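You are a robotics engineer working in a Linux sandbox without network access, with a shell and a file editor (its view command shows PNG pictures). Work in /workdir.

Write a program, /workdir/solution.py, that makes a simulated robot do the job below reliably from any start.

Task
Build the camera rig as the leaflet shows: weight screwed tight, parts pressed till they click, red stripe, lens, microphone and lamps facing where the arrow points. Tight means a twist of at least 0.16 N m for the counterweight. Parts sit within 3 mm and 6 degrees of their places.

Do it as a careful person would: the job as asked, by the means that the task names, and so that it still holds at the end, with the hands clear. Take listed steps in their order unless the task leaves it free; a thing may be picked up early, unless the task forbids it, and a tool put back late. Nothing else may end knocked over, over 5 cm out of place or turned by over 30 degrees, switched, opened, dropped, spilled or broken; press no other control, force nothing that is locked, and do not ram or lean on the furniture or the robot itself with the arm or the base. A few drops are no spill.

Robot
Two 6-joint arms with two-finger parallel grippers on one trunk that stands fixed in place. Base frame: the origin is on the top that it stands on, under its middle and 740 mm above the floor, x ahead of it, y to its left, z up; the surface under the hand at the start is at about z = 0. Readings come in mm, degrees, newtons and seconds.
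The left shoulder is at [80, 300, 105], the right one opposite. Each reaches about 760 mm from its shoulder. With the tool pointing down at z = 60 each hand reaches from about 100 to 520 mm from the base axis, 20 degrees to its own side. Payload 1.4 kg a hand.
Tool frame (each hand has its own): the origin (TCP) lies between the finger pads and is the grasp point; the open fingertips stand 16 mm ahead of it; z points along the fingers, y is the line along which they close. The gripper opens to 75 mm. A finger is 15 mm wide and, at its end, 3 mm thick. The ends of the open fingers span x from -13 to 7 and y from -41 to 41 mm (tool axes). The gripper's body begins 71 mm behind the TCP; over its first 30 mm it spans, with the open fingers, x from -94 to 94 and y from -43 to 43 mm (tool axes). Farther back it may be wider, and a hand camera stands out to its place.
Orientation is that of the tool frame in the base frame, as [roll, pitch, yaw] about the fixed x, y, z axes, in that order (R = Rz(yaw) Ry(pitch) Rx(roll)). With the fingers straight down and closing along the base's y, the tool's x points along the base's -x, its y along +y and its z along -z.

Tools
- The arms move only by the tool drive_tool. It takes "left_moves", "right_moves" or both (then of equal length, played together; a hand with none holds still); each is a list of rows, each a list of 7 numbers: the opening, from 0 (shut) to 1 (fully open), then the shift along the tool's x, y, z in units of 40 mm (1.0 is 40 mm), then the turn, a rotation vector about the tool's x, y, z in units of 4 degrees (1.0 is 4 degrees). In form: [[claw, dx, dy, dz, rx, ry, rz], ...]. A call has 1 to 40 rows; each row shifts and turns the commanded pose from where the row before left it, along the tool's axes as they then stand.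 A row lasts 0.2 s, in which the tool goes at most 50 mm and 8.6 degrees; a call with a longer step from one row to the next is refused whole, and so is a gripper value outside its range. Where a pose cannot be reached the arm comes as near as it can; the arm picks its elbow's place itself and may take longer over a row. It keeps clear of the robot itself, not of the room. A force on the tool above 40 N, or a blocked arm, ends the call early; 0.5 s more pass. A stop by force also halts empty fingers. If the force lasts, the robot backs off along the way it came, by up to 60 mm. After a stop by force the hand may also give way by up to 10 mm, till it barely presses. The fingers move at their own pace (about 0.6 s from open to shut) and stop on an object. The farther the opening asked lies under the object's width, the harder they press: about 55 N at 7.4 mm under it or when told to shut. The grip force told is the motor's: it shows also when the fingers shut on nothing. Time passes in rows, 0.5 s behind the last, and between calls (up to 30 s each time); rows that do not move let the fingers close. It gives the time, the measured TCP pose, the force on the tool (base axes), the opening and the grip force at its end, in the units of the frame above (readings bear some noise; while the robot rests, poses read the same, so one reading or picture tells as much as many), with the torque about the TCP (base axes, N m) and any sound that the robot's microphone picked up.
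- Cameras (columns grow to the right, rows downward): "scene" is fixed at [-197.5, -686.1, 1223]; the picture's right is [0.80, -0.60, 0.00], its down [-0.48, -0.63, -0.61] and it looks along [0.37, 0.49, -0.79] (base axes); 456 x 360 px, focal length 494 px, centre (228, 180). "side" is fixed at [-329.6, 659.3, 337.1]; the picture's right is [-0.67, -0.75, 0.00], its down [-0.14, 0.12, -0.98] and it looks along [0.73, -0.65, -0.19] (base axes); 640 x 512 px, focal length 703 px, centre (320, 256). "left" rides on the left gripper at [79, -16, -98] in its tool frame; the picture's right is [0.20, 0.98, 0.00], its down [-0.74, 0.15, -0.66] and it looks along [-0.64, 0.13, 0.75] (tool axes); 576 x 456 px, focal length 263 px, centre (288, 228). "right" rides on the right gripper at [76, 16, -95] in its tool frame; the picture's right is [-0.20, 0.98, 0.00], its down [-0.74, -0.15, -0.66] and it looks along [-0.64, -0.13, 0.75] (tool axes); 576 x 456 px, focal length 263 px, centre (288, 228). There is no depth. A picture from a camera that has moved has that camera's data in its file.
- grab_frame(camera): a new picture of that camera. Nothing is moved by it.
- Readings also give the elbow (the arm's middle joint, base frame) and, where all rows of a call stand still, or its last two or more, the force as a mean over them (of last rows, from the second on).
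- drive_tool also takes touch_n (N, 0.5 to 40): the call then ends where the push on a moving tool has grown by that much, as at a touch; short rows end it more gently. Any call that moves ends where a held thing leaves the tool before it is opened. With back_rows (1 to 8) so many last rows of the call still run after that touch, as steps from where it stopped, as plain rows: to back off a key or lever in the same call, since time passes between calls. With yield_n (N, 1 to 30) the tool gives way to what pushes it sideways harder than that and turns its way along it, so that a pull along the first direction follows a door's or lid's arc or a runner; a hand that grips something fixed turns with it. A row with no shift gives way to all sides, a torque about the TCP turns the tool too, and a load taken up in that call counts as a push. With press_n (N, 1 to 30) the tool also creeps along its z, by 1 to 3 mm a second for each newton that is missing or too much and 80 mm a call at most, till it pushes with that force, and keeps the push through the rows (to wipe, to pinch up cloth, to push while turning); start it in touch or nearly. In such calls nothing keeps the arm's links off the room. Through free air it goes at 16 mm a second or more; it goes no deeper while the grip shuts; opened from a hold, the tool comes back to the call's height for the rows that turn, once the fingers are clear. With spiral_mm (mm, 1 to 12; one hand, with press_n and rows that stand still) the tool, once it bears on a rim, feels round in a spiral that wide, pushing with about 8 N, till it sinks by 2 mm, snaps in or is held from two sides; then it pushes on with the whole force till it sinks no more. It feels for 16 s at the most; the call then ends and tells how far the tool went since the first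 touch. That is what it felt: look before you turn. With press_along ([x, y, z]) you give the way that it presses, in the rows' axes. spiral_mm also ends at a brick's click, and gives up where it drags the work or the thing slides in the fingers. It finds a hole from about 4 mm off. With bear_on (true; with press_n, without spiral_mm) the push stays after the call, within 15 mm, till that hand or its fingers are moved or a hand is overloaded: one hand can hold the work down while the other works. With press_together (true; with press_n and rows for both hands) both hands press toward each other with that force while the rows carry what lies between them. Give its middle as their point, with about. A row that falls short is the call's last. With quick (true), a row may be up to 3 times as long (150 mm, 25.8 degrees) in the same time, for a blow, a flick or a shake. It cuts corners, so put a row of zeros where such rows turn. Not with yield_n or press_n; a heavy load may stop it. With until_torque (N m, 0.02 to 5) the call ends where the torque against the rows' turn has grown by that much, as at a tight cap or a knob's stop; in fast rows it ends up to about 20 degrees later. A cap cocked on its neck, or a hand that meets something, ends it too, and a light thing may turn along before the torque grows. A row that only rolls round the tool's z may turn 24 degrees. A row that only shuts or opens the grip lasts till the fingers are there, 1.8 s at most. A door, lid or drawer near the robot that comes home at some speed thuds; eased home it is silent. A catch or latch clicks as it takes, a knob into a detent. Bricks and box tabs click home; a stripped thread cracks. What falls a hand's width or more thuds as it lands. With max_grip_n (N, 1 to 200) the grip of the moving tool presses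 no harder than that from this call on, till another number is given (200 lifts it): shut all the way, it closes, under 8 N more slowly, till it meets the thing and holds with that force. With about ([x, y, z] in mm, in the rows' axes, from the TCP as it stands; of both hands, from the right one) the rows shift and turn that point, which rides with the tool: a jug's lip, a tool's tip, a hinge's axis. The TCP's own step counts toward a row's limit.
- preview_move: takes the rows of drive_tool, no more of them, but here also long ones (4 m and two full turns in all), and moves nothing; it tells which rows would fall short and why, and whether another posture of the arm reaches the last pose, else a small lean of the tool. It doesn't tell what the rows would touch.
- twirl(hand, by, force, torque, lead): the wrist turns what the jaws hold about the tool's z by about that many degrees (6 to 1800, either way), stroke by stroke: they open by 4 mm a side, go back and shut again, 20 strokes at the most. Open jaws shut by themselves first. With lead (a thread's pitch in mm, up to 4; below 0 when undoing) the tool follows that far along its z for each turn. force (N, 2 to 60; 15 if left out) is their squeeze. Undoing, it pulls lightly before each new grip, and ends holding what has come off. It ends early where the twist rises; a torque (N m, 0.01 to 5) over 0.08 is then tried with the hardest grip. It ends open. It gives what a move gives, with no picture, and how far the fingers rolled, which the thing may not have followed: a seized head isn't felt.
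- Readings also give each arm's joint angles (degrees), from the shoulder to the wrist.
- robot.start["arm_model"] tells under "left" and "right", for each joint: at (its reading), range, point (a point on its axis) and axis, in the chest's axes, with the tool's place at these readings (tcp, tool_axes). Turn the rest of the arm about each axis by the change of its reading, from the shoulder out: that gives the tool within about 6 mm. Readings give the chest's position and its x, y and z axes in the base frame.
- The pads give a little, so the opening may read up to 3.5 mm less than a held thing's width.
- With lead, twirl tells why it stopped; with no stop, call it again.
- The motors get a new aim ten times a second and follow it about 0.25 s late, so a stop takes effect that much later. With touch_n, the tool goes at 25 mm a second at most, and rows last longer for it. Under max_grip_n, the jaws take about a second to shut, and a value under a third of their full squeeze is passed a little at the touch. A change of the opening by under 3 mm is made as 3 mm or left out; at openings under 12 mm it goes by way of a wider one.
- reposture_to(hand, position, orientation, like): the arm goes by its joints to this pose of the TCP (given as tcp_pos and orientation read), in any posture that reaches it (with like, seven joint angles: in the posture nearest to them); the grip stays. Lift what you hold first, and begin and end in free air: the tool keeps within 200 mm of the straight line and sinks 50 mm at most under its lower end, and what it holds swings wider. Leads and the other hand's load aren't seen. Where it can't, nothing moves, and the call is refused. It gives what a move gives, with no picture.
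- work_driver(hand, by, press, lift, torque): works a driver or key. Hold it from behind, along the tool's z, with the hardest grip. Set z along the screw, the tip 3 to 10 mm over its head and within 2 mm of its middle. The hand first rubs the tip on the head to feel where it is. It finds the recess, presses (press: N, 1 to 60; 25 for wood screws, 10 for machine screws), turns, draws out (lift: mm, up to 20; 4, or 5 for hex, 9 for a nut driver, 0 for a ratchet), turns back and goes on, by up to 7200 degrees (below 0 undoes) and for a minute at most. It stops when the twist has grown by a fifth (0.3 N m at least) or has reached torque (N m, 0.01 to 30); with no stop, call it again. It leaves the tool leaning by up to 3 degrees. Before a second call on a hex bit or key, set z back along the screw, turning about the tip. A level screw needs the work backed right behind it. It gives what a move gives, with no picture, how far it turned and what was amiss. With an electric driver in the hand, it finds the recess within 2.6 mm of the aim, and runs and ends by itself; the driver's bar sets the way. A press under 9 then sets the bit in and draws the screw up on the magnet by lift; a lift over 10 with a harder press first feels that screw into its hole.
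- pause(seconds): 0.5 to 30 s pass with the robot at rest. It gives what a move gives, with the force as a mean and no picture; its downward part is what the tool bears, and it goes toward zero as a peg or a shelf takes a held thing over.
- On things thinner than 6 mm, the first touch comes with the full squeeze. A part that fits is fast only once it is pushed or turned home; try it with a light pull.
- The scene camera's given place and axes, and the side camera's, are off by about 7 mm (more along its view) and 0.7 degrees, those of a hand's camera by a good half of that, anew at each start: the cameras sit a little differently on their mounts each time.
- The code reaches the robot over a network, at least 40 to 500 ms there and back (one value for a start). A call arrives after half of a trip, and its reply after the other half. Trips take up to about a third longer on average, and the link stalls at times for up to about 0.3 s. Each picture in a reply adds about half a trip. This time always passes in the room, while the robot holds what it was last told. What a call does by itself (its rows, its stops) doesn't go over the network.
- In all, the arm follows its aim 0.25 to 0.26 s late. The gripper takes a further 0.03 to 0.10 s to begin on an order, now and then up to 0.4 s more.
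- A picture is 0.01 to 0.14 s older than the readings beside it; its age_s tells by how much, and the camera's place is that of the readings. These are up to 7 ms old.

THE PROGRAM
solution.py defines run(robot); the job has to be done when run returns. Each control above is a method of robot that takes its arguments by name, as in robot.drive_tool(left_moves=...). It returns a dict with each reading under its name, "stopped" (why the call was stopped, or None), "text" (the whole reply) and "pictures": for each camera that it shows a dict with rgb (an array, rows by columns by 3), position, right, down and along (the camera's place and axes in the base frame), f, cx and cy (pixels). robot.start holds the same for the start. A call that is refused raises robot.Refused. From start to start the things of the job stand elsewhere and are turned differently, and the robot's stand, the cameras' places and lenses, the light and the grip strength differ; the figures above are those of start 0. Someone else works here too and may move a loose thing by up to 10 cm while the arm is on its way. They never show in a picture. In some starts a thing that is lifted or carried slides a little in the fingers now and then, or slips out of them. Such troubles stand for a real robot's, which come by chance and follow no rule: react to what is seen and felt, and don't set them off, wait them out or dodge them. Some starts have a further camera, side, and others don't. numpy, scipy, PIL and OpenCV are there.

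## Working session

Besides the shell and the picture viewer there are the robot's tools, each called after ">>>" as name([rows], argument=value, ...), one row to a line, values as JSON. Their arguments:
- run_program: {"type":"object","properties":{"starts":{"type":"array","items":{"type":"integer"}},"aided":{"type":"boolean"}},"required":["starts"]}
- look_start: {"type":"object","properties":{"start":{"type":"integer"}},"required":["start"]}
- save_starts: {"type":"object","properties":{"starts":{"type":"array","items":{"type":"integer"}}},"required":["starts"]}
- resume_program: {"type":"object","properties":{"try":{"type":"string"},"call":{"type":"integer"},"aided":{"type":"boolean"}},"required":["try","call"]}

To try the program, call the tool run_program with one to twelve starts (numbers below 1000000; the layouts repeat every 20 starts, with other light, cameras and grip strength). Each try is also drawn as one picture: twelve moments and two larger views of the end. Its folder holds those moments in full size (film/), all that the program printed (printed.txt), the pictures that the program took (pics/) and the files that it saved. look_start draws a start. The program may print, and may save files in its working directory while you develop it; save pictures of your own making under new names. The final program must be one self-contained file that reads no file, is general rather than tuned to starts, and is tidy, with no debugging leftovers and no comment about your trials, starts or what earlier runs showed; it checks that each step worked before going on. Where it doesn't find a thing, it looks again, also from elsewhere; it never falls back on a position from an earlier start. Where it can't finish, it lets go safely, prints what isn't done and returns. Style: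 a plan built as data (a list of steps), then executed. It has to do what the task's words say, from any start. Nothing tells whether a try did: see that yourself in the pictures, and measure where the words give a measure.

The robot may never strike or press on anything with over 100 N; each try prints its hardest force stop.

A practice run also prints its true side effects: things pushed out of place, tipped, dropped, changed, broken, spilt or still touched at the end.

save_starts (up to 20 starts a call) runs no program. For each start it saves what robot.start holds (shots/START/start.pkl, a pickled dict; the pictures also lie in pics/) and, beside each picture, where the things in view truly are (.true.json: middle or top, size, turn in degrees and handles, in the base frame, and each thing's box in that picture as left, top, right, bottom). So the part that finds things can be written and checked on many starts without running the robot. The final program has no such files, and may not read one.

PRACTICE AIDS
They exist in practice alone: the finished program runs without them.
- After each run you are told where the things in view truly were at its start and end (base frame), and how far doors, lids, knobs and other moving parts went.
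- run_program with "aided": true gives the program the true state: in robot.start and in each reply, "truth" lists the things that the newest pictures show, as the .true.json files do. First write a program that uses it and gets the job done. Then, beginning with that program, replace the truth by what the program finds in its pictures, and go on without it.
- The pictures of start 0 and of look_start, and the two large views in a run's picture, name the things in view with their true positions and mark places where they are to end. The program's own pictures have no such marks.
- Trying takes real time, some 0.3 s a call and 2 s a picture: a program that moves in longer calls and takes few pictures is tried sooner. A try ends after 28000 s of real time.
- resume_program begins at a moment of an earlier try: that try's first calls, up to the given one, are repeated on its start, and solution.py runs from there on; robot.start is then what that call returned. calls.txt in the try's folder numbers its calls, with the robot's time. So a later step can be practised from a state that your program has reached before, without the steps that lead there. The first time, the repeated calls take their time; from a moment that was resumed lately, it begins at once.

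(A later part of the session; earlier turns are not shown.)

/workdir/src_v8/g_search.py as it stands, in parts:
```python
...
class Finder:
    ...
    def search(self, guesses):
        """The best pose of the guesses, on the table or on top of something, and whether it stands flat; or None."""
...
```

```bash
cd /workdir; cat src/h_planning.py src/k_legs.py
```

```text
# ---------------------------------------------------------------- planning moves

HOME = np.array([0, -15, 81, 84, 0, 0], float)
PARKED = np.array([50, -15, 81, 84, 0, 0], float)
MIRROR = np.array([-1, 1, 1, 1, -1, -1])
BACK_OFF = 55.0
LIFT = 25.0
ENOUGH_ROOM = 25.0


def mirrored(arm, q):
    """Joint angles written for the left arm, for either arm."""
    return np.array(q, float) * (1 if arm.side > 0 else MIRROR)


def parked(arm):
    return np.abs(arm.joints() - mirrored(arm, PARKED)).max() < 10


class Setback(Exception):
    """Something went otherwise than planned, and the step is to be taken up afresh."""


class Miss(Setback):
    """A setback that has left everything where it is known to be."""


class Room:
    """What one arm has to keep clear of, as rounded boxes, above the table."""

    def __init__(self, world, arm, without=(), alone=False):
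        """alone is for plans that are carried out when the other arm is parked."""
        self.world, self.arm, self.boxes = world, arm, []
        for body in world.known():
            if body not in without and body.parent is not arm:
                place = body.place()
                for T, low, high, rounding in body.part.boxes:
                    self.add(place @ T, low, high, rounding + (0 if body.part.exact else world.caution))
        self.add(pose(), (-15, -15, 0), (15, 15, 85), 40)
        self.add(pose(100 * EZ, rot(EY, -22)), (-5, -5, 0), (5, 5, 700), 25)
        for other in world.arms:
            self.add(other.base, (-20, -25, -100), (30, 25, 0), 40)
            if other is not arm and alone:
                for ball in other.link_balls(mirrored(other, PARKED))[1:5]:
                    self.add(pose(), ball[:3], ball[:3], ball[3] + 35)
            elif other is not arm:
                self.add_arm(other, other.joints())

    def add_arm(self, arm, q):
        self.add(arm.tool_at(q), (-80, -45, -190), (90, 45, 0), 25)
        for ball in arm.link_balls(q):
            self.add(pose(), ball[:3], ball[:3], ball[3] + 10)

    def add(self, T, low, high, rounding):
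        middle, half = apply(T, np.add(low, high) / 2), np.subtract(high, low) / 2
        reach = np.abs(T[:3, :3]) @ half + rounding + ENOUGH_ROOM
        self.boxes.append([np.float32(v) for v in (middle, T[:3, :3], half, rounding, reach)])

    def gaps(self, balls):
        """The distance from each set of balls to the table and to each box, up to ENOUGH_ROOM."""
        low, high = (balls[..., :3] - balls[..., 3:]).min(1), (balls[..., :3] + balls[..., 3:]).max(1)
        gaps = np.full((1 + len(self.boxes), len(balls)), ENOUGH_ROOM, np.float32)
        gaps[0] = low[:, 2]
        for row, (middle, R, half, rounding, reach) in zip(gaps[1:], self.boxes):
            near = np.flatnonzero(((low < middle + reach) & (high > middle - reach)).all(1))
            if len(near):
                out = np.abs((balls[near, :, :3] - middle).reshape(-1, 3) @ R) - half
                deepest = np.minimum(np.maximum(np.maximum(out[:, 0], out[:, 1]), out[:, 2]), 0)
                np.maximum(out, 0, out=out)
                distance = (np.sqrt(np.einsum('ij,ij->i', out, out)) + deepest).reshape(len(near), -1)
                row[near] = (distance - balls[near, :, 3]).min(1) - rounding
        return np.minimum(gaps.T, ENOUGH_ROOM)

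    def arm_gaps(self, q, balls):
        """The same for the links and these balls on the tool, at each of the joint angles q."""
        return np.minimum(self.gaps(self.arm.link_balls(q)), self.gaps(carried(self.arm.tool_at(q), balls)))

    def arm_clearance(self, q, balls):
        return self.arm_gaps(q, balls).min(1)

    def route(self, goal, balls, searches=((300, 0), (500, 7))):
        """Joint angles to go through, so that the arm and the balls on its tool stay clear.

        If no plain way will do, each of the searches has so many tries and lets the arm come this much closer."""
        arm, start = self.arm, self.arm.joints()
        ends = self.arm_gaps(np.array([start, goal]), balls)
        ends = np.minimum(ends, np.maximum(ends.min(1, keepdims=True), 6))

        def raised(q, share):
            return q + share * (HOME - q) * [0, 1, 1, 1, 1, 0]

        def above(q, height):
            higher = arm.solve(shifted(arm.tool_at(q), height * EZ))
            return higher if arm.margin(higher) > 2 else raised(q, height / 200)

        def exits(q):
            behind = arm.solve(arm.tool_at(q) @ np.array([pose(-mm * EZ) for mm in (30, 60, 100)]))
            return [above(q, 30), above(q, 80), *behind[arm.margin(behind) > 2]]

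        def free(a, b, closer=0):
            q = joint_steps(arm, a, b, 14, 5)
            tips = arm.tool_at(np.r_[[start, goal], q])[:, :3, 3]
            away = np.linalg.norm(tips[2:, None] - tips[:2], axis=2, keepdims=True)
            needed = np.minimum((np.minimum(0.8 * ends, ends - 1) + 0.15 * away).min(1), ENOUGH_ROOM - 5)
            needed -= np.minimum(closer, np.abs(needed) / 2 + 1)
            return outreach(q).min() > 45 and (self.arm_gaps(q, balls) >= needed).all()

        options = [[]] + [[raised((start + goal) / 2, share)] for share in (0.3, 0.6)]
        options += [[above(start, height), above(goal, height)] for height in (50, 100)]
        options += [[raised(start, share), raised(goal, share)] for share in (0.3, 0.6, 1)]
        options += [[above(start, 70), raised(start, share), raised(goal, share), above(goal, 70)]
                    for share in (0.7, 1)]
        for vias in options:
            if all(arm.margin(q) > 0 for q in vias) and all(map(free, [start, *vias], [*vias, goal])):
                return [start, *vias, goal]
        for tries, closer in searches:
            trees = [[[q]] + [[q, out] for out in exits(q) if free(q, out, closer)] for q in (start, goal)]
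            corners = explore(trees, lambda a, b: free(a, b, closer), tries, self.world.chance())
            if corners:
                return corners
        raise Miss(f'there is no clear way for the {arm.name} arm')

    def ways_out(self, tools, balls, rises):
        """How an open hand best leaves the tool poses: two poses on its way, and the least room along it.

        It backs off along its fingers or, where rises allows it, goes straight up."""
        arm, poses, rooms = self.arm, [], []
        for way, allowed in ((-tools[:, :3, 2], True), (np.broadcast_to(EZ, (len(tools), 3)), rises)):
            stages = np.array([tools, tools])
            stages[..., :3, 3] += np.array([20, BACK_OFF])[:, None, None] * way
            stages = arm.eased(stages)
            q = arm.solve(stages)
            lean = np.degrees(np.arccos(np.minimum((stages[0, :, :3, 1] * tools[:, :3, 1]).sum(1), 1)))
            room = np.where((arm.margin(q).min(0) > 0) & (lean < 12) & allowed, ENOUGH_ROOM, -np.inf)
            if rooms:
                room[rooms[0] > 12] = -np.inf
            for stage, allowance in zip(q, (2, 6)):
                live = np.flatnonzero(room > 0)
                room[live] = np.minimum(room[live], self.arm_clearance(stage[live], balls) - allowance - lean[live] / 4)
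            poses.append(stages)
            rooms.append(room)
        return np.where((rooms[0] >= rooms[1])[:, None, None], *poses), np.maximum(*rooms)

    def ill_luck(self, tools):
        """A cost for tool poses like those at which this arm has had a setback."""
        costs = np.zeros(len(tools))
        for T in (T for arm, T in self.world.mishaps if arm is self.arm):
            alike = (tools[:, :3, :3] * T[:3, :3]).sum((1, 2)) > 1 + 2 * np.cos(np.radians(29))
            costs += 2.5 * (alike & (np.linalg.norm(tools[:, :3, 3] - T[:3, 3], axis=1) < 100))
        return costs

    def grasp_costs(self, part, places, depth, wanted=True, skew=0):
        """For each place of a part and each grasp: the cost of taking it there, and in which of its like poses.

        depth is how far it has to go straight up. skew is a turn of the tool that the part is left to follow."""
        arm = self.arm
        tools = places[:, None, None] @ part.symmetries[:, None] @ (part.grasps @ pose(R=rot(EX, skew)))
        costs = np.full(tools.shape[:3], np.inf)
        possible = np.broadcast_to(wanted, costs.shape) & (tools[..., 2, 2] < 0.3)
        for grip in dict.fromkeys(part.grips):
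            index = np.nonzero(possible & [grip is other for other in part.grips])
            q = arm.solve(np.array([tools[index], pose((depth + 1) * EZ) @ tools[index]]))
            margin, balls = arm.margin(q).min(0), arm.hand_balls(grip.opening(0))
            room = np.where(margin > 0, ENOUGH_ROOM, 0)
            room[room > 1] = self.arm_clearance(q[0, room > 1], balls)
            clear = room > 1
            if clear.any():
                index, margin, q, room = tuple(i[clear] for i in index), margin[clear], q[0, clear], room[clear]
                rises = part.rises[index[2]] & (places[index[0], 2, 2] > 0.97)
                lifted = arm.solve(arm.eased(pose((depth + LIFT) * EZ) @ tools[index]))
                room = np.min([room, self.ways_out(tools[index], balls, rises)[1],
                               np.where(arm.margin(lifted) > 0, self.arm_clearance(lifted, balls) - 2, 0)], 0)
                strain = 6 / (margin + 3) + 6 / (np.abs(room) + 2) + 8 / (q[:, 2] + 1) + abs(skew) / 6
                costs[index] = np.where(room > 1, strain + self.ill_luck(tools[index]), np.inf)
        return costs.min(1), costs.argmin(1)


def explore(trees, free, tries, chance):
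    """Grows two trees of ways through joint angles, from a start and a goal. Returns a way between them, or None."""
    ends, beyond = np.array([tree[0][0] for tree in trees]), (25, 0, 0, 0, 20, 30)
    low = np.maximum(np.minimum(ends.min(0) - beyond, (90, -35, 45, 45, 0, 90)), JOINT_RANGES[:, 0] + 4)
    high = np.minimum(np.maximum(ends.max(0) + beyond, (-90, 5, 100, 95, 0, -90)), JOINT_RANGES[:, 1] - 4)

    def distance(a, b):
        return norm((a - b) * (1, 1, 1, 0.6, 0.5, 0.3))

    for k in range(tries):
        own, other, aim = trees[k % 2], trees[1 - k % 2], chance.uniform(low, high)
        way = min(own, key=lambda way: distance(way[-1], aim))
        q = way[-1] + (aim - way[-1]) * min(1, chance.uniform(5, 45) / distance(way[-1], aim))
        if free(way[-1], q):
            own.append(way + [q])
            back = min(other, key=lambda way: distance(way[-1], q))
            if free(q, back[-1]):
                rest, corners = (own[-1] + back[::-1])[::-1 if k % 2 else 1], []
                while len(rest) > 1:
                    corners.append(rest[0])
                    rest = rest[next((j for j in range(len(rest) - 1, 1, -1) if free(rest[0], rest[j])), 1):]
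                return corners + rest
    return None


def joint_steps(arm, start, goal, mm, degrees):
    """Joint angles from start (left out) to goal, in steps of the tool no longer than given."""
    shares = np.linspace(0, 1, 25)
    tools = arm.tool_at(start + shares[:, None] * (goal - start))
    steps = np.array([gap(a, b) for a, b in zip(tools, tools[1:])]) / (mm, degrees)
    effort = np.r_[0, np.cumsum(steps.max(1) + 1e-6)]
    marks = np.linspace(0, effort[-1], int(np.ceil(effort[-1])) + 1)[1:]
    return start + np.interp(marks, effort, shares)[:, None] * (goal - start)


# ---------------------------------------------------------------- choosing grasps

REGRASP_COST = 5.0
SKEWS = (0, 9, -9)


class Target:
    """Poses that a body may be put at, how deep it goes in there, with which grasps, and what it costs to go on."""

    def __init__(self, places, depth=0.0, wanted=True, onward=0.0):
        self.places, self.depth, self.wanted = np.array(places), depth, wanted
        self.onward = np.broadcast_to(onward, len(self.places))


class Leg:
    """One hand's share in moving a body: to a place, or into the other hand.

    The body is first renamed to its like pose. In that frame the tool takes it at 'take' and has it at 'hold'."""

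    def __init__(self, cost=np.inf, arm=None, part=None, grasp=None, like=None, hold=None, skew=0, place=None):
        self.cost, self.arm, self.like, self.hold, self.place = cost, arm, like, hold, place
        self.depth, self.last, self.next = 0.0, False, None
        if part:
            self.grip, self.rises, self.take = part.grips[grasp], part.rises[grasp], hold @ pose(R=rot(EX, skew))

    def suits(self, body):
        """Whether the body lies in the leg's hand as planned."""
        return body.parent is self.arm and max(gap(inv(body.T), self.hold)) < 5


def cheapest(*legs):
    return min(legs, key=lambda leg: leg.cost)


class Mover:
    """Plans how a body gets to its seat, if need be by way of other places or of the other hand."""

    def __init__(self, world, body, depth=0.0):
        """depth is how deep the body now sits in something."""
        self.world, self.body, self.part = world, body, body.part
        self.rooms = [Room(world, arm, [body], alone=True) for arm in world.arms]
        if body.held:
            self.part = self.part.with_grasp(inv(body.T), body.parent.grip)
            self.takes = np.full((2, 1, len(self.part.grasps)), np.inf)
            self.likes, self.skews = np.zeros((2,) + self.takes.shape, int)
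            self.takes[world.arms.index(body.parent), 0, -1] = 0
        else:
            options = [self.costs(Target([body.place()], depth), skew) for skew in SKEWS[:1 if depth else None]]
            costs, likes = np.swapaxes(options, 0, 1)
            self.skews, self.takes = costs.argmin(0), costs.min(0) + self.part.costs
            self.likes = np.take_along_axis(likes, self.skews[None], 0)[0].astype(int)

    def costs(self, target, skew=0, wanted=(True, True)):
        """Costs and like poses, each by arm, place and grasp."""
        found = [room.grasp_costs(self.part, target.places, target.depth, want & target.wanted, skew)
                 for room, want in zip(self.rooms, wanted)]
        return np.array([costs for costs, _ in found]), np.array([likes for _, likes in found])

    def ends(self, target):
        """What it costs to get to the target with each arm and grasp."""
        return (self.costs(target)[0] + target.onward[:, None]).min(1, keepdims=True) + self.part.costs

    def taking(self, cost, a, g, like=0, place=None):
        first, second = self.part.symmetries[[self.likes[a, 0, g], like]]
        return Leg(cost, self.world.arms[a], self.part, g, first @ inv(second), second @ self.part.grasps[g],
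                   SKEWS[self.skews[a, 0, g]], place)

    def leg(self, target):
        """The best leg to one of the target's places."""
        if not len(target.places):
            return Leg()
        puts, likes = self.costs(target, wanted=np.isfinite(self.takes[:, 0]))
        way = np.linalg.norm(target.places[:, :3, 3] - self.body.place()[:3, 3], axis=1)
        total = self.takes + puts + (target.onward + way / 400)[:, None]
        a, p, g = np.unravel_index(total.argmin(), total.shape)
        leg = self.taking(total[a, p, g], a, g, likes[a, p, g], target.places[p])
        leg.depth = target.depth
        return leg

    def by_way_of(self, stops, target):
        """The best leg to one of the stops, from which a second one gets to the target."""
        ends, best = self.ends(target), Leg()
        for batch in np.array_split(stops.places, 1 + len(stops.places) // 200):
            onward = (self.costs(Target(batch, stops.depth), wanted=np.isfinite(ends[:, 0]))[0] + ends).min((0, 2))
            onward += np.linalg.norm(batch[:, :3, 3] - target.places[0, :3, 3], axis=1) / 400 + 1
            good = np.isfinite(onward)
            best = cheapest(best, self.leg(Target(batch[good], stops.depth, onward=onward[good])))
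            if best.cost < 1.5 * REGRASP_COST:
                break
        return best

    def hand_to_hand(self, target):
        """The best leg into the other hand, from which the body gets to the target with at most one more handover."""
        part, ends = self.part, self.ends(target)[:, 0]
        for _ in range(2):
            further, options = np.full(ends.shape, np.inf), []
            for a in (0, 1):
                for g in np.argsort(ends[1 - a])[:min(30, np.isfinite(ends[1 - a]).sum())]:
                    for hold in part.symmetries @ part.grasps[g]:
                        room = part.room_beside(hold, part.grips[g])
                        costs = np.where(room > 2, ends[1 - a, g] + 3 + 12 / np.abs(room), np.inf)
                        further[a] = np.minimum(further[a], costs + part.costs)
                        costs += self.takes[a, 0]
                        options += [(costs[h], a, h, g, hold) for h in np.flatnonzero(np.isfinite(costs))]
            for cost, a, h, g, hold in sorted(options, key=lambda option: option[0])[:25]:
                leg = self.taking(cost, a, h)
                leg.next = Leg(0, self.world.arms[1 - a], part, g, np.eye(4), hold)
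                leg.place = self.meeting(leg)
                if leg.place is not None:
                    return leg
            ends = further
        return Leg()

    def meeting(self, leg):
        """A pose of the body in the air at which it can pass from the leg's hand to the next; or None."""
        chance, count = self.world.chance(), 30000
        places = np.tile(np.eye(4), (count, 1, 1))
        places[:, :3, :3] = Rotation.from_quat(chance.normal(size=(count, 4))).as_matrix()
        places[:, :3, 3] = chance.uniform((130, -150, 100), (450, 150, 420), (count, 3))
        costs, balls = places[:, 2, 3] / 300, []
        for side in (leg, leg.next):
            for back in (0, BACK_OFF):
                margin = side.arm.margin(side.arm.solve(places @ side.hold @ pose(-back * EZ)))
                places, costs = places[margin > 5], (costs + 5 / np.maximum(margin, 5))[margin > 5]
        if not len(places):
            return None
        for side in (leg, leg.next):
            room, arm = self.rooms[self.world.arms.index(side.arm)], side.arm
            q = arm.solve(np.array([places @ side.hold @ pose(-back * EZ) for back in (0, BACK_OFF)]))
            costs += np.abs(q[0] - HOME)[:, 1:4].sum(1) / 300
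            for stage in q:
                clear = room.arm_clearance(stage, np.r_[arm.hand_balls(40), carried(inv(side.hold), self.part.balls)])
                costs += np.where(clear > 8, 20 / np.abs(clear), np.inf)
            balls.append(np.concatenate([arm.link_balls(q[0]), carried(arm.tool_at(q[0]), WRIST_BALLS)], 1))
        costs[apart(*balls) < 20] = np.inf
        return places[costs.argmin()] if np.isfinite(costs).any() else None

    def free_places(self, R, site):
        """Poses in random order at which the body, turned by R, lies flat and clear of the rest and of the site."""
        board = next(body for body in self.world.bodies if body.name == 'board')
        chance, count = self.world.chance(), 3000
        places = stepped(np.c_[chance.uniform((140, -480), (520, 480), (count, 2)), np.zeros((count, 3)),
                               chance.uniform(-np.pi, np.pi, count)])
        lying = pose(R=R)
        lying[2, 3] = -apply(lying, self.part.balls[:, :3])[:, 2].min()
        places = places @ lying
        points = apply(inv(board.place()), carried(places, self.part.balls)[..., :3])
        beyond = (np.abs(points[..., :2]) - board.shape.high[:2]).max(2)
        on_board = beyond.max(1) < -6
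        places[on_board, 2, 3] += BOARD_TOP
        places = places[on_board | (beyond.min(1) > 8)]
        room = Room(self.world, self.world.arms[0], [self.body, board], alone=True)
        room.add(*site, 15)
        return places[room.gaps(carried(places, self.part.balls))[:, 1:].min(1) > 15][:1000]

    def towards(self, seat, site, slots=None):
        """The next leg towards a seat. A body that only stands in slots may also pass from hand to hand."""
        best = self.leg(seat)
        best.last = True
        if best.cost < REGRASP_COST + 1:
            return best
        stops = slots or Target(self.free_places(np.eye(3), site))
        best = cheapest(best, self.by_way_of(stops, seat))
        if slots and best.cost > 2 * REGRASP_COST:
            best = cheapest(best, self.hand_to_hand(seat))
        elif np.isinf(best.cost) and angle_between(self.body.place()[:3, 2], EZ) > 5:
            nearness = np.linalg.norm(stops.places[:, :3, 3] - seat.places[0, :3, 3], axis=1) / 100
            near = np.argsort(nearness)[:300]
            upright = Target(stops.places[near], onward=nearness[near])
            best = cheapest(self.leg(upright), self.by_way_of(self.aside(site), upright))
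        return self.away(site, slots) if np.isinf(best.cost) and self.body.held else best

    def away(self, site, slots=None):
        """A leg that gets the held body out of the hand: in its stablest way if it can, if need be a little askew."""
        axis = self.part.grasps[-1][:3, 1]
        turns = [side @ rot(axis, sign * lean) for sides in (SIDES_DOWN[1:3] if slots else SIDES_DOWN[:1], SIDES_DOWN)
                 for lean in range(0, 48, 8) for side in sides for sign in (1, -1)[:1 + bool(lean)]]
        targets = itertools.chain([slots] if slots else [], (Target(self.free_places(R, site)) for R in turns))
        return next((leg for leg in map(self.leg, targets) if np.isfinite(leg.cost)), Leg())

    def aside(self, site):
        """Free places for the body, on the side that is now lowest."""
        return Target(self.free_places(max(SIDES_DOWN, key=lambda R: R[2] @ self.body.place()[2, :3]), site))


def fingertip_pose(world, body):
    """The arm and the pose of its shut hand that best bear on a body's crown, and the point on the tool that does."""
    turns = np.array([rot(EZ, heading) @ rot(EY, 180 - lean) @ rot(EZ, roll) for lean in range(5, 55, 5)
                      for heading in range(0, 360, 15) for roll in range(0, 360, 90)])
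    corners = np.array([(x, y, FINGER[0, 0]) for x in FINGER[0, 1:3] for y in (-FINGER[0, 3], FINGER[0, 3])])
    weights = np.exp(-turns[:, 2] @ corners.T)
    tips = weights @ corners / weights.sum(1, keepdims=True)
    tools = np.tile(np.eye(4), (len(turns), 1, 1))
    tools[:, :3, :3], tools[:, :3, 3] = turns, apply(body.place(), body.part.crown) - (turns @ tips[..., None])[..., 0]
    options = []
    for arm in world.arms:
        low, near, high = q = arm.solve(np.array([pose(z * EZ) @ tools for z in (-12, 15, LIFT)]))
        margin, balls = arm.margin(q).min(0), arm.hand_balls(0)
        index = np.flatnonzero(margin > 3)
        if len(index):
            room = np.minimum(Room(world, arm, alone=True).arm_clearance(near[index], balls) - 6,
                              Room(world, arm, [body], alone=True).arm_clearance(low[index], balls))
            way = np.linalg.norm(tools[index, :3, 3] - arm.place()[:3, 3], axis=1)
            costs = 4 * turns[index, 2, 2] + 6 / margin[index] + 6 / np.maximum(room, 0.1) + way / 600
            options += [(cost, arm, k) for cost, k, clear in zip(costs, index, room) if clear > 2]
    if not options:
        raise Setback(f'there is no room to press on the {body.name}')
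    _, arm, k = min(options, key=lambda option: option[0])
    return arm, tools[k], tips[k]
```

```bash
cd /workdir; grep -c "robot's body" runs/*/trace.txt | grep -v ":0"; grep -ho "(row [0-9]*: [a-z' ]*" runs/*/trace.txt | sed 's/(row [0-9]*: //' | sort | uniq -c | sort -rn; ls runs/024_start208 | head -40; cat rec.py | head -80
```

```text
runs/018_start121/trace.txt:4
runs/019_start130/trace.txt:9
runs/021_start163/trace.txt:1
runs/024_start208/trace.txt:48
     56 the arm would meet the robot's body
     26 joint 
     14 the arm would meet the other arm
      1 the arm can't take that pose from this posture
calls.txt
checks.pkl
ck_137.pkl
ck_165.pkl
ck_217.pkl
ck_261.pkl
ck_325.pkl
ck_370.pkl
ck_40.pkl
ck_404.pkl
ck_456.pkl
ck_519.pkl
ck_591.pkl
ck_61.pkl
ck_644.pkl
ck_699.pkl
ck_759.pkl
ck_815.pkl
film
film.png
log.pkl
pics
printed.txt
solution.py
trace.txt

class Recorder:
    def __init__(s,robot,start=None,count=0):
        s.r=robot; s.start=start or robot.start; s.Refused=robot.Refused; s.log=[('start',{},s.start)]; s.count=count; s.truth={}
    def __getattr__(s,name):
        def f(**k):
            s.count+=1
            r=getattr(s.r,name)(**k); s.log.append((name,k,r))
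            if TRACE: trace(s,name,k,r)
            return r
        return f
    def save(s): pickle.dump(s.log,open('log.pkl','wb'))
TRACE=True; LINES=[]; CHECKS=[]
def note(*a): LINES.append(' '.join(str(x) for x in a))
def say(*a): note(*a); print(*a)
USUAL=('clock','left_','right_','left joints','right joints','chest ','truth')
def extra(r): return ' | '.join(l for l in r['text'].split('\n') if l.strip() and not l.startswith(USUAL))[:300]
WATCH=[]
def watch(r,h):
    out=''
    for n in filter(None,WATCH):
        c=[t for t in r.get('truth') or [] if NAMES.get(t['name'])==n]
        if c:
            t=min(c,key=lambda t:norm(np.subtract(t['centre'],r[h+'_tcp_pos']))); out+=' {%s %d %d %d y%d t%d}'%(n[:4],*t['centre'],t['yaw'],t['tilt'])
    return out
def trace(s,name,k,r):
    if name=='grab_frame': return
    h=k.get('hand') or ('left' if 'left_moves' in k else 'right'); o={a:b for a,b in k.items() if 'moves' not in a and a not in('hand','press_along')}
    note('  #%d'%s.count,name[:5],h[0],len(k.get(h+'_moves',[])),o or '',r[h+'_tcp_pos'],'F',r.get(h+'_mean force',r[h+'_contact_force']),'o',r[h+'_opening'],*(['M',r[h+'_moment']] if o or WATCH[:1]==['weight'] else []),extra(r).replace('; the commanded pose is now the measured one','').replace('stopped in row','STOP'),watch(r,h))
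def snapshot(job):
    w=job.world; key={id(p):k for k,p in job.parts.items()}
    def grip(a):
        return next(((k,p.grips.index(a.grip)) for k,p in job.parts.items() if a.grip in p.grips),None)
    return dict(start=w.robot.start,count=w.robot.count,cov=w.cov.copy(),arms=[{k:(v.copy() if hasattr(v,'copy') else v) for k,v in a.__dict__.items() if k!='grip'} for a in w.arms],
        grips=[grip(a) for a in w.arms],done=[PLAN.index(s) for s in job.done],screwed=job.screwed,heard=w.heard,rounds=job.eyes.rounds,doubted={w.bodies.index(b):T for b,T in w.doubted.items()},
        bodies=[(b.name,key[id(b.part)],None if b.T is None else b.T.copy(),None if b.parent is None else w.members.index(b.parent)) for b in w.bodies],fitted={k:w.bodies.index(b) for k,b in job.fitted.items()})
def restore(job,d):
    w=job.world; w.bodies=[]; w.members=w.members[:2]; w.cov=w.cov[:72,:72]
    for a,x,g in zip(w.arms,d['arms'],d.get('grips',[None]*2)): a.__dict__.update(x); a.grip=g and job.parts[g[0]].grips[g[1]]
    for n,k,T,p in d['bodies']: w.new_body(n,job.parts[k]).T=T
    for b,(n,k,T,p) in zip(w.bodies,d['bodies']): b.parent=None if p is None else w.members[p]
    w.cov=d['cov']; job.fitted={k:w.bodies[i] for k,i in d['fitted'].items()}; job.foot,job.board,job.stand=w.bodies[:3]
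    job.screwed=d.get('screwed',0); w.heard=d.get('heard',''); job.done=[PLAN[i] for i in d.get('done',[0])]; job.eyes.rounds=d.get('rounds',1); w.doubted={w.bodies[i]:T for i,T in d.get('doubted',{}).items()}
def instrument(job,marks=True):
    w=job.world; fit=w.fit
    def traced(view,hinted=(),ignored=()):
        doubtful=[b for b in w.known() if b.held and b not in ignored]; before={b:b.T for b in doubtful}; shown=fit(view,hinted,ignored)
        if job.done: note('  #%d look'%w.robot.count,view.arm.name[0],' '.join('%s:%.0f/%.2f'%(b.name[:4],*v) for b,v in shown.items() if v[0]>8),*['| d%s %s'%(b.name[:4],dd(difference(before[b],b.T)).round(1).tolist()) for b in doubtful])
        return shown
    w.fit=traced
    check=job.eyes.check
    def traced_check(arms,bodies,*a,**k):
        before={b:b.T for b in bodies}; d=snapshot(job); d.pop('start'); CHECKS.append((d,[w.arms.index(a) for a in arms],[w.bodies.index(b) for b in bodies]))
        try: return check(arms,bodies,*a,**k)
        finally:
            tr=w.robot.log[-1][2].get('truth') or []
            for b in bodies:
                c=[t for t in tr if NAMES.get(t['name'])==b.name]; t=min(c,key=lambda t:norm(b.middle()-t['centre'])) if c else None
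                note('     CHECK',b.name,'moved',dd(difference(before[b],b.T)).round(1).tolist(),'est',np.r_[b.middle(),rpy(b.place())[3:]].round(1).tolist(),*(['true',t['centre'],'y',t['yaw'],'t',t['tilt']] if t else []))
    job.eyes.check=traced_check
    enter=job.enter
    def traced_enter(body,base,T,depth,arms):
        enter(body,base,T,depth,arms); note('     ENTERED',dd(difference(base.place()@T,body.place())).round(1).tolist(),'of',depth)
    job.enter=traced_enter
    def wrap(name,after=None):
        f=getattr(job,name)
        def g(*a):
            if a and isinstance(a[0],Step): WATCH[:]=[a[0].kind,'foot']; note('STEP',a[0].action,a[0].name,'#%d'%w.robot.count)
            elif len(a)==1 or name=='put_away' and a: note(' LEG',name,a[0].name,'#%d'%w.robot.count)
            elif a:
                leg=a[1]; WATCH[0:1]=[a[0].name]
                note(' LEG',name,a[0].name,leg.arm.name,'grip',list(dict.fromkeys(a[0].part.grips)).index(leg.grip),'tilt %.0f cost %.1f'%(angle_between(leg.hold[:3,2],-EZ),leg.cost),'last'*leg.last,'#%d'%w.robot.count)
            else: note('RECOVER #%d'%w.robot.count,[b.name for b in w.doubted])
            try: r=f(*a)
            except Exception as e:
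                if not a or isinstance(a[0],Step): note('SETBACK #%d'%w.robot.count,repr(e))
                raise
            if name in('find','recover'): note('WORLD',' '.join('%s%s'%(b.name[:4],np.r_[b.middle(),rpy(b.place())[3:]].round().astype(int).tolist() if b.found else '?') for b in w.bodies))
            if marks and (not a or isinstance(a[0],Step)):
                d=snapshot(job); d['done']+=[PLAN.index(s) for s in a]; pickle.dump(d,open('ck_%d.pkl'%w.robot.count,'wb')); note('CHECKPOINT #%d'%w.robot.count)
```

```bash
cd /workdir; cat > t89.py <<'EOF'
import pickle,glob,re,numpy as np
np.set_printoptions(precision=1,suppress=True,linewidth=200)
for run in ['018_start121','019_start130','021_start163','024_start208']:
    log=pickle.load(open('runs/%s/log.pkl'%run,'rb'))
    last=None
    for i,(n,k,r) in enumerate(log):
        if "robot's body" in r.get('text',''):
            h='left' if 'left_moves' in k else 'right'
            key=tuple(np.round(np.array(r[h+'_tcp_pos'])/4))
            if key==last: continue
            last=key
            m=re.search(r'short by [^)]*',r['text'])
            print(run,i,h,r[h+'_tcp_pos'],r[h+'_orientation'],r[h+'_joint angles'],'elbow',r[h+'_elbow'],m.group(0))
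EOF
python3 t89.py; grep -h "robot's body" runs/018_start121/trace.txt runs/021_start163/trace.txt | cut -c1-250
```

```text
018_start121 195 left [240.3, 236.9, 97.6] [-170.5, -76.2, 1.7] [83.3, -11.8, 0.0, 167.9, 42.9, 165.6, -72.8] elbow [56.0, 333.9, 362.8] short by 3.0 mm and 1.0 degrees
018_start121 199 left [239.5, 236.2, 103.2] [-168.5, -76.6, -0.2] [83.7, -12.0, 0.0, 166.8, 46.6, 165.8, -70.6] elbow [55.9, 335.0, 363.0] short by 6.0 mm and 0.0 degrees
  #195 drive l 8  [240.3, 236.9, 97.6] F [1.2, 0.5, -0.8] o 25.5 left hand out of reach, approached as far as the arm can: row 8 (row 8: the arm would meet the robot's body; short by 3.0 mm and 1.0 degrees)  {colu 233 234 78 y103 t8} {foot 318 30 28 
  #196 drive l 2  [240.3, 236.9, 97.6] F [0.4, 1.2, -0.2] o 25.5 left hand out of reach, approached as far as the arm can: row 1 (row 1: the arm would meet the robot's body; short by 3.0 mm and 1.0 degrees)  {colu 233 234 78 y103 t8} {foot 318 30 28 
  #199 drive l 3  [239.5, 236.2, 103.2] F [-0.7, -1.0, -1.3] o 36.4 left hand out of reach, approached as far as the arm can: row 2 (row 2: the arm would meet the robot's body; short by 6.0 mm and 0.0 degrees)  {colu 240 230 65 y97 t2} {foot 318 30 2
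  #200 drive l 5  [239.5, 236.2, 103.2] F [0.4, -1.2, -1.5] o 36.4 left hand out of reach, approached as far as the arm can: row 1 (row 1: the arm would meet the robot's body; short by 9.0 mm and 0.0 degrees)  {colu 240 230 65 y97 t2} {foot 318 30 28
  #469 drive r 3  [209.6, 153.9, 84.3] F [1.9, -4.2, -0.1] o 75.0 right hand out of reach, approached as far as the arm can: row 1 (row 1: the arm would meet the robot's body; short by 8.0 mm and 0.0 degrees)  {lamp 231 167 58 y110 t0} {foot 325 -51 Traceback (most recent call last):
  File "/workdir/t89.py", line 13, in <module>
    print(run,i,h,r[h+'_tcp_pos'],r[h+'_orientation'],r[h+'_joint angles'],'elbow',r[h+'_elbow'],m.group(0))
                                                                                                 ^^^^^^^
AttributeError: 'NoneType' object has no attribute 'group'
```

View /workdir/runs/024_start208/film.png

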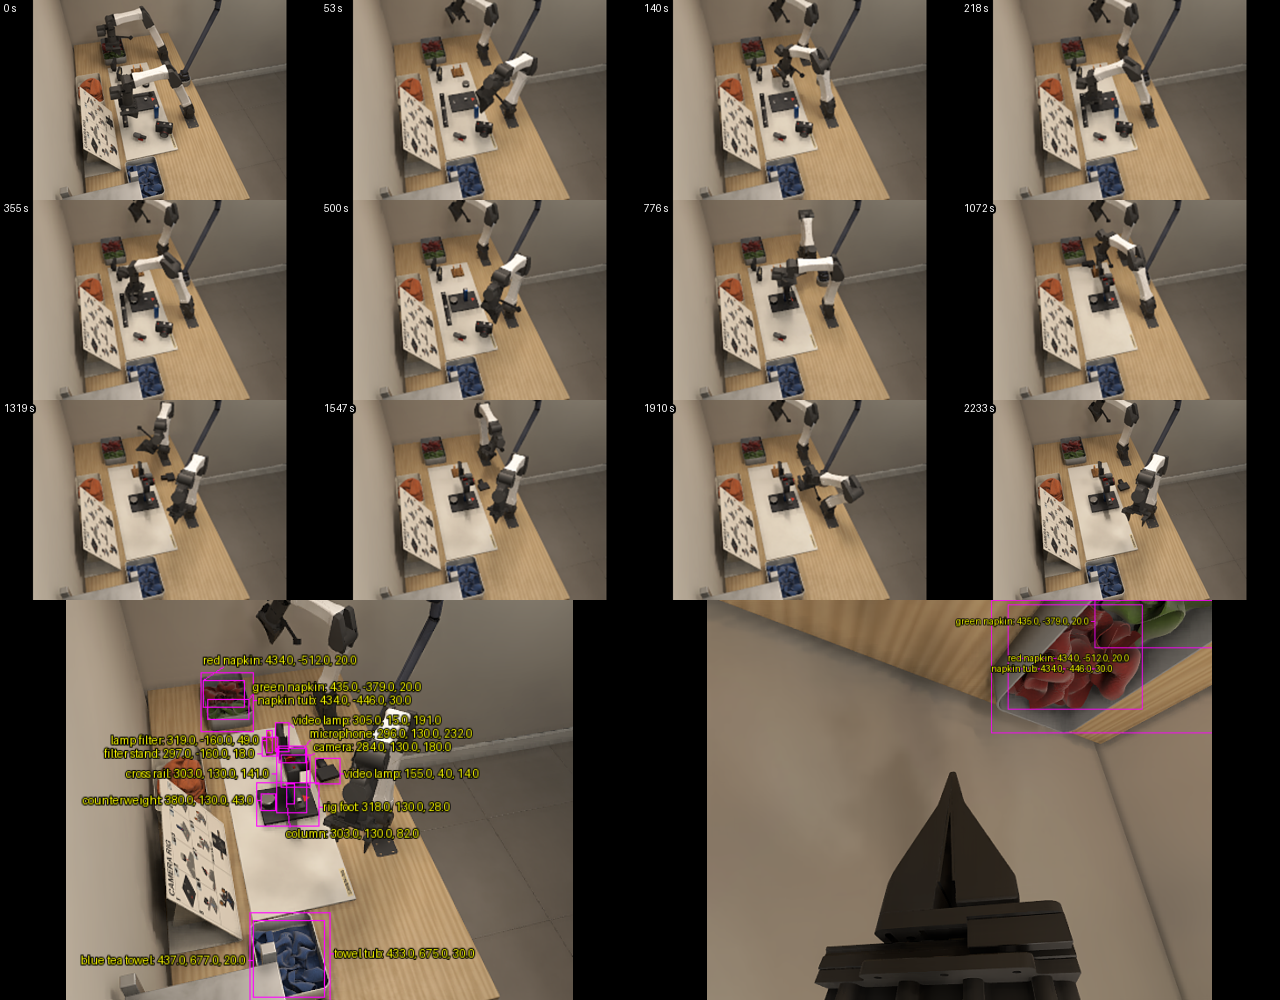

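```bash
cd /workdir; cat > t89.py <<'EOF'
import pickle,glob,re,numpy as np
np.set_printoptions(precision=1,suppress=True,linewidth=200)
for run in ['018_start121','019_start130','021_start163','024_start208']:
    log=pickle.load(open('runs/%s/log.pkl'%run,'rb'))
    last=None
    for i,(n,k,r) in enumerate(log):
        if "robot's body" in r.get('text',''):
            h='left' if 'left_moves' in k else 'right'
            key=tuple(np.round(np.array(r[h+'_tcp_pos'])/4))
            if key==last: continue
            last=key
            m=re.search(r'row \d+: the arm would[^\n]*',r['text'])
            print(run,i,h,r[h+'_tcp_pos'],r[h+'_orientation'],r[h+'_joint angles'],'elbow',r[h+'_elbow'],'o',r[h+'_opening'],m.group(0)[40:90] if m else r['text'][:200])
EOF
python3 t89.py; python3 - <<'EOF'
import pickle
log=pickle.load(open('/workdir/runs/024_start208/log.pkl','rb'))
print(log[0][2]['arm_model']['left'])
EOF
```

```text
018_start121 195 left [240.3, 236.9, 97.6] [-170.5, -76.2, 1.7] [83.3, -11.8, 0.0, 167.9, 42.9, 165.6, -72.8] elbow [56.0, 333.9, 362.8] o 25.5 dy; short by 3.0 mm and 1.0 degrees)
018_start121 199 left [239.5, 236.2, 103.2] [-168.5, -76.6, -0.2] [83.7, -12.0, 0.0, 166.8, 46.6, 165.8, -70.6] elbow [55.9, 335.0, 363.0] o 36.4 dy; short by 6.0 mm and 0.0 degrees)
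019_start130 599 left [195.0, 205.1, 89.6] [-179.6, -44.3, 26.1] [88.9, -11.7, 0.0, 143.2, 71.4, 129.0, -56.6] elbow [59.1, 333.9, 363.8] o 41.0 clock: 1455.6
left_tcp_pos: [195.0, 205.1, 89.6]
left_orientation: [-179.6, -44.3, 26.1]
left_contact_force: [0.4, 1.4, -1.0]
left_moment: [-0.04, 0.01, 0.01]
left_opening: 41.0
left_grip_force: 0.0
l
019_start130 627 left [198.3, 207.3, 85.8] [-179.7, -43.8, 26.1] [87.6, -12.6, 0.0, 144.3, 69.7, 129.2, -58.5] elbow [57.9, 337.0, 363.0] o 41.0 dy; short by 10.0 mm and 0.0 degrees)
019_start130 659 left [193.1, 204.0, 90.2] [-179.5, -44.4, 25.9] [89.7, -11.3, 0.0, 143.0, 71.8, 128.9, -55.8] elbow [60.0, 332.2, 363.9] o 40.7 clock: 1617.8
left_tcp_pos: [193.1, 204.0, 90.2]
left_orientation: [-179.5, -44.4, 25.9]
left_contact_force: [1.3, 2.1, -0.6]
left_moment: [0.0, -0.02, 0.01]
left_opening: 40.7
left_grip_force: 0.0
le
019_start130 713 left [194.4, 207.1, 90.4] [-179.6, -44.4, 25.8] [89.3, -12.4, 0.0, 143.6, 71.8, 129.1, -56.5] elbow [59.9, 337.1, 363.0] o 40.7 clock: 1778.3
left_tcp_pos: [194.4, 207.1, 90.4]
left_orientation: [-179.6, -44.4, 25.8]
left_contact_force: [1.4, 0.0, 0.1]
left_moment: [0.03, -0.01, -0.05]
left_opening: 40.7
left_grip_force: 0.0
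l
019_start130 746 left [194.0, 204.5, 90.7] [-179.8, -44.4, 26.0] [89.5, -11.8, 0.0, 143.0, 71.8, 129.1, -56.1] elbow [59.9, 333.9, 364.1] o 41.2 clock: 1866.9
left_tcp_pos: [194.0, 204.5, 90.7]
left_orientation: [-179.8, -44.4, 26.0]
left_contact_force: [0.8, -1.0, -1.2]
left_moment: [-0.03, 0.0, -0.02]
left_opening: 41.2
left_grip_force: 0.0

019_start130 781 left [194.9, 206.0, 89.8] [-179.5, -43.9, 25.6] [89.0, -12.5, 0.0, 143.4, 71.4, 128.8, -57.2] elbow [59.0, 337.2, 363.1] o 41.4 clock: 1964.3
left_tcp_pos: [194.9, 206.0, 89.8]
left_orientation: [-179.5, -43.9, 25.6]
left_contact_force: [0.3, 2.0, -0.2]
left_moment: [-0.01, -0.03, -0.02]
left_opening: 41.4
left_grip_force: 0.1
021_start163 469 right [209.6, 153.9, 84.3] [171.4, -72.1, 11.3] [92.8, 49.5, 0.0, 79.9, 52.5, 162.3, -90.7] elbow [48.9, -79.2, 276.1] o 75.0 dy; short by 8.0 mm and 0.0 degrees)
024_start208 541 left [149.7, 71.0, 46.2] [-177.4, 42.9, 104.8] [62.9, -32.9, 0.0, 153.6, 17.4, 79.1, -9.1] elbow [3.9, 410.1, 327.1] o 74.6 dy; short by 5.0 mm and 0.0 degrees)
024_start208 550 left [145.1, 97.5, 72.7] [-177.0, 43.1, 105.2] [59.4, -42.7, 0.0, 150.9, 30.3, 76.7, -11.5] elbow [-21.0, 437.1, 299.0] o 74.9 dy; short by 6.0 mm and 0.0 degrees)
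024_start208 551 left [144.6, 97.7, 76.2] [-177.1, 43.1, 105.1] [59.5, -42.9, 0.0, 150.2, 31.2, 76.7, -11.5] elbow [-21.1, 438.1, 298.1] o 74.9 dy; short by 7.0 mm and 0.0 degrees)
024_start208 596 left [148.2, 79.8, 53.5] [-176.4, 44.6, 105.7] [61.0, -37.7, 0.0, 154.6, 19.9, 77.2, -9.7] elbow [-9.0, 423.9, 314.1] o 74.9 dy; short by 4.0 mm and 0.0 degrees)
024_start208 605 left [145.2, 97.1, 69.3] [-176.5, 44.6, 105.7] [58.7, -44.0, 0.0, 152.9, 28.2, 75.6, -11.4] elbow [-25.0, 439.2, 295.0] o 74.9 dy; short by 5.0 mm and 0.0 degrees)
024_start208 606 left [144.4, 97.0, 75.2] [-176.5, 44.7, 105.6] [58.8, -44.3, 0.0, 151.6, 29.8, 75.6, -11.4] elbow [-24.8, 441.0, 294.2] o 74.9 dy; short by 6.0 mm and 0.0 degrees)
024_start208 651 left [148.0, 78.4, 53.7] [-176.9, 45.0, 105.3] [61.5, -37.8, 0.0, 154.8, 19.3, 77.7, -9.5] elbow [-8.1, 425.0, 314.0] o 74.4 dy; short by 5.0 mm and 0.0 degrees)
024_start208 660 left [144.0, 96.0, 69.8] [-176.5, 44.4, 105.8] [59.4, -43.8, 0.0, 152.6, 28.4, 76.3, -10.9] elbow [-22.9, 440.0, 296.1] o 74.9 dy; short by 7.0 mm and 0.0 degrees)
024_start208 661 left [144.1, 96.3, 75.6] [-176.6, 44.5, 105.7] [59.3, -44.0, 0.0, 151.4, 29.8, 76.2, -11.0] elbow [-24.0, 441.2, 295.0] o 74.9 dy; short by 6.0 mm and 0.0 degrees)
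024_start208 706 left [148.1, 81.2, 51.9] [-176.0, 44.2, 106.0] [60.5, -37.5, 0.0, 154.7, 20.1, 76.7, -9.9] elbow [-8.7, 421.9, 314.2] o 74.9 dy; short by 4.0 mm and 0.0 degrees)
024_start208 715 left [144.9, 97.8, 67.7] [-176.2, 44.0, 105.9] [58.7, -43.5, 0.0, 152.8, 28.5, 75.6, -11.4] elbow [-24.2, 438.3, 297.0] o 74.9 dy; short by 7.0 mm and 0.0 degrees)
024_start208 765 left [148.7, 79.6, 52.5] [-176.5, 44.7, 105.6] [60.8, -37.5, 0.0, 154.9, 19.4, 77.0, -9.9] elbow [-8.9, 423.1, 313.9] o 74.6 dy; short by 4.0 mm and 0.0 degrees)
024_start208 774 left [145.4, 97.2, 69.2] [-176.5, 44.7, 105.8] [58.6, -44.1, 0.0, 152.9, 28.2, 75.6, -11.4] elbow [-25.0, 440.0, 295.0] o 74.6 dy; short by 7.0 mm and 0.0 degrees)
024_start208 775 left [146.1, 97.9, 74.2] [-176.5, 44.7, 105.8] [58.2, -44.3, 0.0, 151.8, 29.6, 75.4, -11.7] elbow [-27.0, 440.0, 293.8] o 74.6 dy; short by 6.0 mm and 0.0 degrees)
024_start208 820 left [147.6, 79.8, 53.9] [-176.4, 44.8, 105.4] [60.9, -38.1, 0.0, 154.8, 19.9, 76.8, -10.0] elbow [-10.1, 425.1, 313.0] o 74.9 dy; short by 4.0 mm and 0.0 degrees)
024_start208 829 left [143.4, 96.7, 68.6] [-176.1, 44.6, 105.8] [59.0, -44.0, 0.0, 152.9, 28.3, 75.5, -11.1] elbow [-23.9, 440.2, 295.1] o 74.9 dy; short by 9.0 mm and 0.0 degrees)
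024_start208 830 left [144.0, 96.3, 74.8] [-176.1, 44.6, 105.9] [58.9, -44.0, 0.0, 151.6, 29.6, 75.5, -11.1] elbow [-23.9, 440.2, 295.1] o 74.9 dy; short by 6.0 mm and 0.0 degrees)
{'at': [0.23, 24.95, 0.0, 71.94, 83.3, 89.88, 0.37], 'range': [[-148.0, 173.0], [-88.0, 118.0], [0.0, 0.0], [2.0, 175.0], [-88.0, 88.0], [2.0, 178.0], [-118.0, 118.0]], 'point': [[60.0, 300.0, -40.9], [80.0, 299.9, 0.0], [80.0, 299.9, 0.0], [191.4, 299.5, 239.4], [441.8, 298.5, 269.6], [481.0, 298.3, 195.5], [441.4, 298.4, 160.3]], 'axis': [[0.0, 0.0, -1.0], [0.0039, 1.0, 0.0], [0.0, 0.0, 0.0], [0.0039, 1.0, 0.0], [0.0039, 1.0, 0.0], [1.0, -0.0039, -0.0033], [0.0033, 0.0021, 1.0]], 'slides': [False, False, False, False, False, False, False], 'tcp': [397.0, 298.0, 29.4], 'tool_axes': [[-1.0, -0.0026, 0.0033], [-0.0026, 1.0, -0.0021], [-0.0033, -0.0021, -1.0]]}
```

```bash
cd /workdir; cat x6.py x9.py build.sh; sed -n 80,140p rec.py; grep -l preview_move *.py; cat src/a_geometry.py | grep -n "^def \|^[A-Z]"
```

```text
def run(robot): dev_run(robot)
def run(robot):
    def body(job):
        for step in job.todo()[:3]:
            getattr(job,step.action)(step); job.done.append(step)
    dev_run(robot,body,'/workdir/runs/021_start158/ck_196.pkl')
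cat src/*.py devlib.py rec.py $@ > solution.py
                d=snapshot(job); d['done']+=[PLAN.index(s) for s in a]; pickle.dump(d,open('ck_%d.pkl'%w.robot.count,'wb')); note('CHECKPOINT #%d'%w.robot.count)
            return r
        setattr(job,name,g)
    for name in ('find','mount','tighten','press','slide','inspect','take','put_down','hand_over','line_up','recover','press_on_top','put_away'): wrap(name)
def dev_run(robot,body=Job.work,checkpoint=None):
    import traceback
    d=pickle.load(open(checkpoint,'rb')) if checkpoint else None; t0=time.time()
    robot=Recorder(robot,*((d['start'],d['count']) if d else ())); job=Job(robot)
    if d: restore(job,d); job.world.read(robot.pause(seconds=0.5))
    instrument(job)
    try: body(job)
    except Exception: say(traceback.format_exc()[-900:])
    say('calls',robot.count,'cpu %.0f wall %.0f'%(time.process_time(),time.time()-t0))
    pickle.dump(CHECKS,open('checks.pkl','wb')); robot.save(); open('trace.txt','w').write('\n'.join(LINES)+'\n')
3:Models of the things on the table are matched to the pictures, by colour first and then by their edges. One filter
6:Lengths are in mm, and a pose is a 4 x 4 matrix.
18:EX, EY, EZ = np.eye(3)
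21:def unit(v):
26:def norm(v):
30:def cross(a, b):
37:def exp_rot(w):
42:def log_rot(R):
47:def rot(axis, degrees):
51:def angle_between(a, b):
55:def turn_between(a, b):
61:def pose(p=(0, 0, 0), R=None):
69:def inv(T):
73:def apply(T, points):
77:def shifted(T, by):
81:def turned(T, R, about):
86:def nudged(T, step):
91:def difference(A, B):
97:def gap(A, B):
103:def between(A, B, share):
107:def adjoint(T):
116:def spread(mm, degrees):
121:def freedom(T, frame, deviations):
127:def carried(T, balls):
135:def apart(first, second):
```

```bash
cd /workdir; cat src/f_world.py | sed -n 1,140p; grep -n "preview" -A12 e*.py | head -70
```

```text
# ---------------------------------------------------------------- where everything is


class Body:
    """One thing. Its pose T is given in its parent's frame: the base, a hand or another body."""

    def __init__(self, name, part):
        self.name, self.part = name, part
        self.T = self.parent = self.slots = None
        self.tight = False

    @property
    def shape(self):
        return self.part.shape

    @property
    def found(self):
        return self.T is not None and (self.parent.found if isinstance(self.parent, Body) else True)

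    @property
    def held(self):
        return isinstance(self.parent, Arm)

    def correct(self, step):
        if self.T is not None:
            self.T = nudged(self.T, step)

    def place(self):
        return self.T if self.parent is None else self.parent.place() @ self.T

    def middle(self):
        return apply(self.place(), self.shape.middle)

    def jacobian(self, size):
        J = np.zeros((6, size)) if self.parent is None else adjoint(inv(self.T)) @ self.parent.jacobian(size)
        J[:, self.slots] += np.eye(6)
        return J


class World:
    """A joint estimate (a Kalman filter) of the arms' errors and the bodies' poses."""

    def __init__(self, robot):
        self.robot, self.heard, self.setbacks = robot, '', []
        # Extra room (mm) round things that are only roughly known; each arm's latest goal; (arm, goal) at setbacks.
        self.caution, self.goals, self.mishaps = 0, {}, []
        self.members, self.bodies, self.doubted, self.cov = [], [], {}, np.zeros((0, 0))
        self.arms = [self.add(Arm(name, robot.start), Arm.SPREAD) for name in ('left', 'right')]
        for arm in self.arms:
            J = arm.jacobian(len(self.cov))[:3]
            self.cov = self.posterior(J.T @ J / 3.0 ** 2)

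    def add(self, member, deviations):
        size = len(self.cov)
        member.slots = np.arange(size, size + len(deviations))
        self.cov = np.pad(self.cov, (0, len(deviations)))
        self.cov[member.slots, member.slots] = np.square(deviations)
        self.members.append(member)
        return member

    def new_body(self, name, part):
        self.bodies.append(self.add(Body(name, part), np.zeros(6)))
        return self.bodies[-1]

    def chance(self):
        """Random numbers that are the same each time, so that plans hold, until a setback calls for other ones."""
        return np.random.default_rng(len(self.setbacks))

    def known(self):
        return [body for body in self.bodies if body.found]

    def doubt(self, body):
        """Marks a body as one to be searched for, with where it was last thought to be."""
        self.doubted[body] = body.place() if body.found else None

    def clicked(self):
        return 'snap' in self.heard or 'click' in self.heard

    def other(self, arm):
        return self.arms[1 - self.arms.index(arm)]

    def held_by(self, arm):
        return next((body for body in self.known() if body.parent is arm), None)

    def solids(self, body):
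        """The solids of a body and of all that is on it, in its frame."""
        riders = [other for other in self.bodies if other.parent is body]
        return body.shape.solids + [solid.moved(rider.T) for rider in riders for solid in self.solids(rider)]

    def put(self, body, T, deviations, parent=None):
        """Sets a body's pose afresh; the deviations are along and about its parent's axes."""
        body.T, body.parent = T, parent
        self.cov[body.slots], self.cov[:, body.slots] = 0, 0
        self.loosen(body, deviations)

    def rename(self, body, like):
        """Describes a symmetric body by a like pose."""
        A = adjoint(inv(like))
        body.T = body.T @ like
        self.cov[body.slots] = A @ self.cov[body.slots]
        self.cov[:, body.slots] = self.cov[:, body.slots] @ A.T

    def loosen(self, body, deviations):
        """Allows for a body having moved; in a hand it turns about the pads."""
        frame = pose() if body.held else pose(body.T[:3, 3])
        self.cov[np.ix_(body.slots, body.slots)] += freedom(body.T, frame, deviations)

    def unsettle(self, arm, deviations):
        """Allows for an arm being bent by more than the model tells."""
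        rest = arm.slots[Arm.REST]
        self.cov[rest, rest] += np.square(deviations)

    def posterior(self, information):
        cov = np.linalg.solve(np.eye(len(self.cov)) + self.cov @ information, self.cov)
        return (cov + cov.T) / 2

    def read(self, reply):
        self.heard += str(reply.get('heard', ''))
        for arm in self.arms:
            self.stand(arm, tool_reading(reply, arm.name))
            arm.opening, arm.bearing = reply[f'{arm.name}_opening'], reply[f'{arm.name}_contact_force'][2]

    def stand(self, arm, reading):
        """Takes the arm to stand at this reading. Its leftover error fades as it moves."""
        distance, angle = gap(arm.reading, reading)
        keep, rest = np.exp(-distance / 250 - angle / 40 - 0.003), arm.slots[Arm.REST]
        arm.reading = reading
        arm.errors[Arm.REST] *= keep
        self.cov[rest] *= keep
        self.cov[:, rest] *= keep
        self.cov[rest, rest] += (1 - keep ** 2) * Arm.REST_SPREAD ** 2

    def snap(self, arm):
        """A new view from a hand's camera."""
        reply = self.robot.grab_frame(camera=arm.name)
        self.heard += str(reply.get('heard', ''))
        view = View(reply['pictures'][arm.name])
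        view.arm, view.reading, view.opening = arm, arm.reading, arm.opening
```

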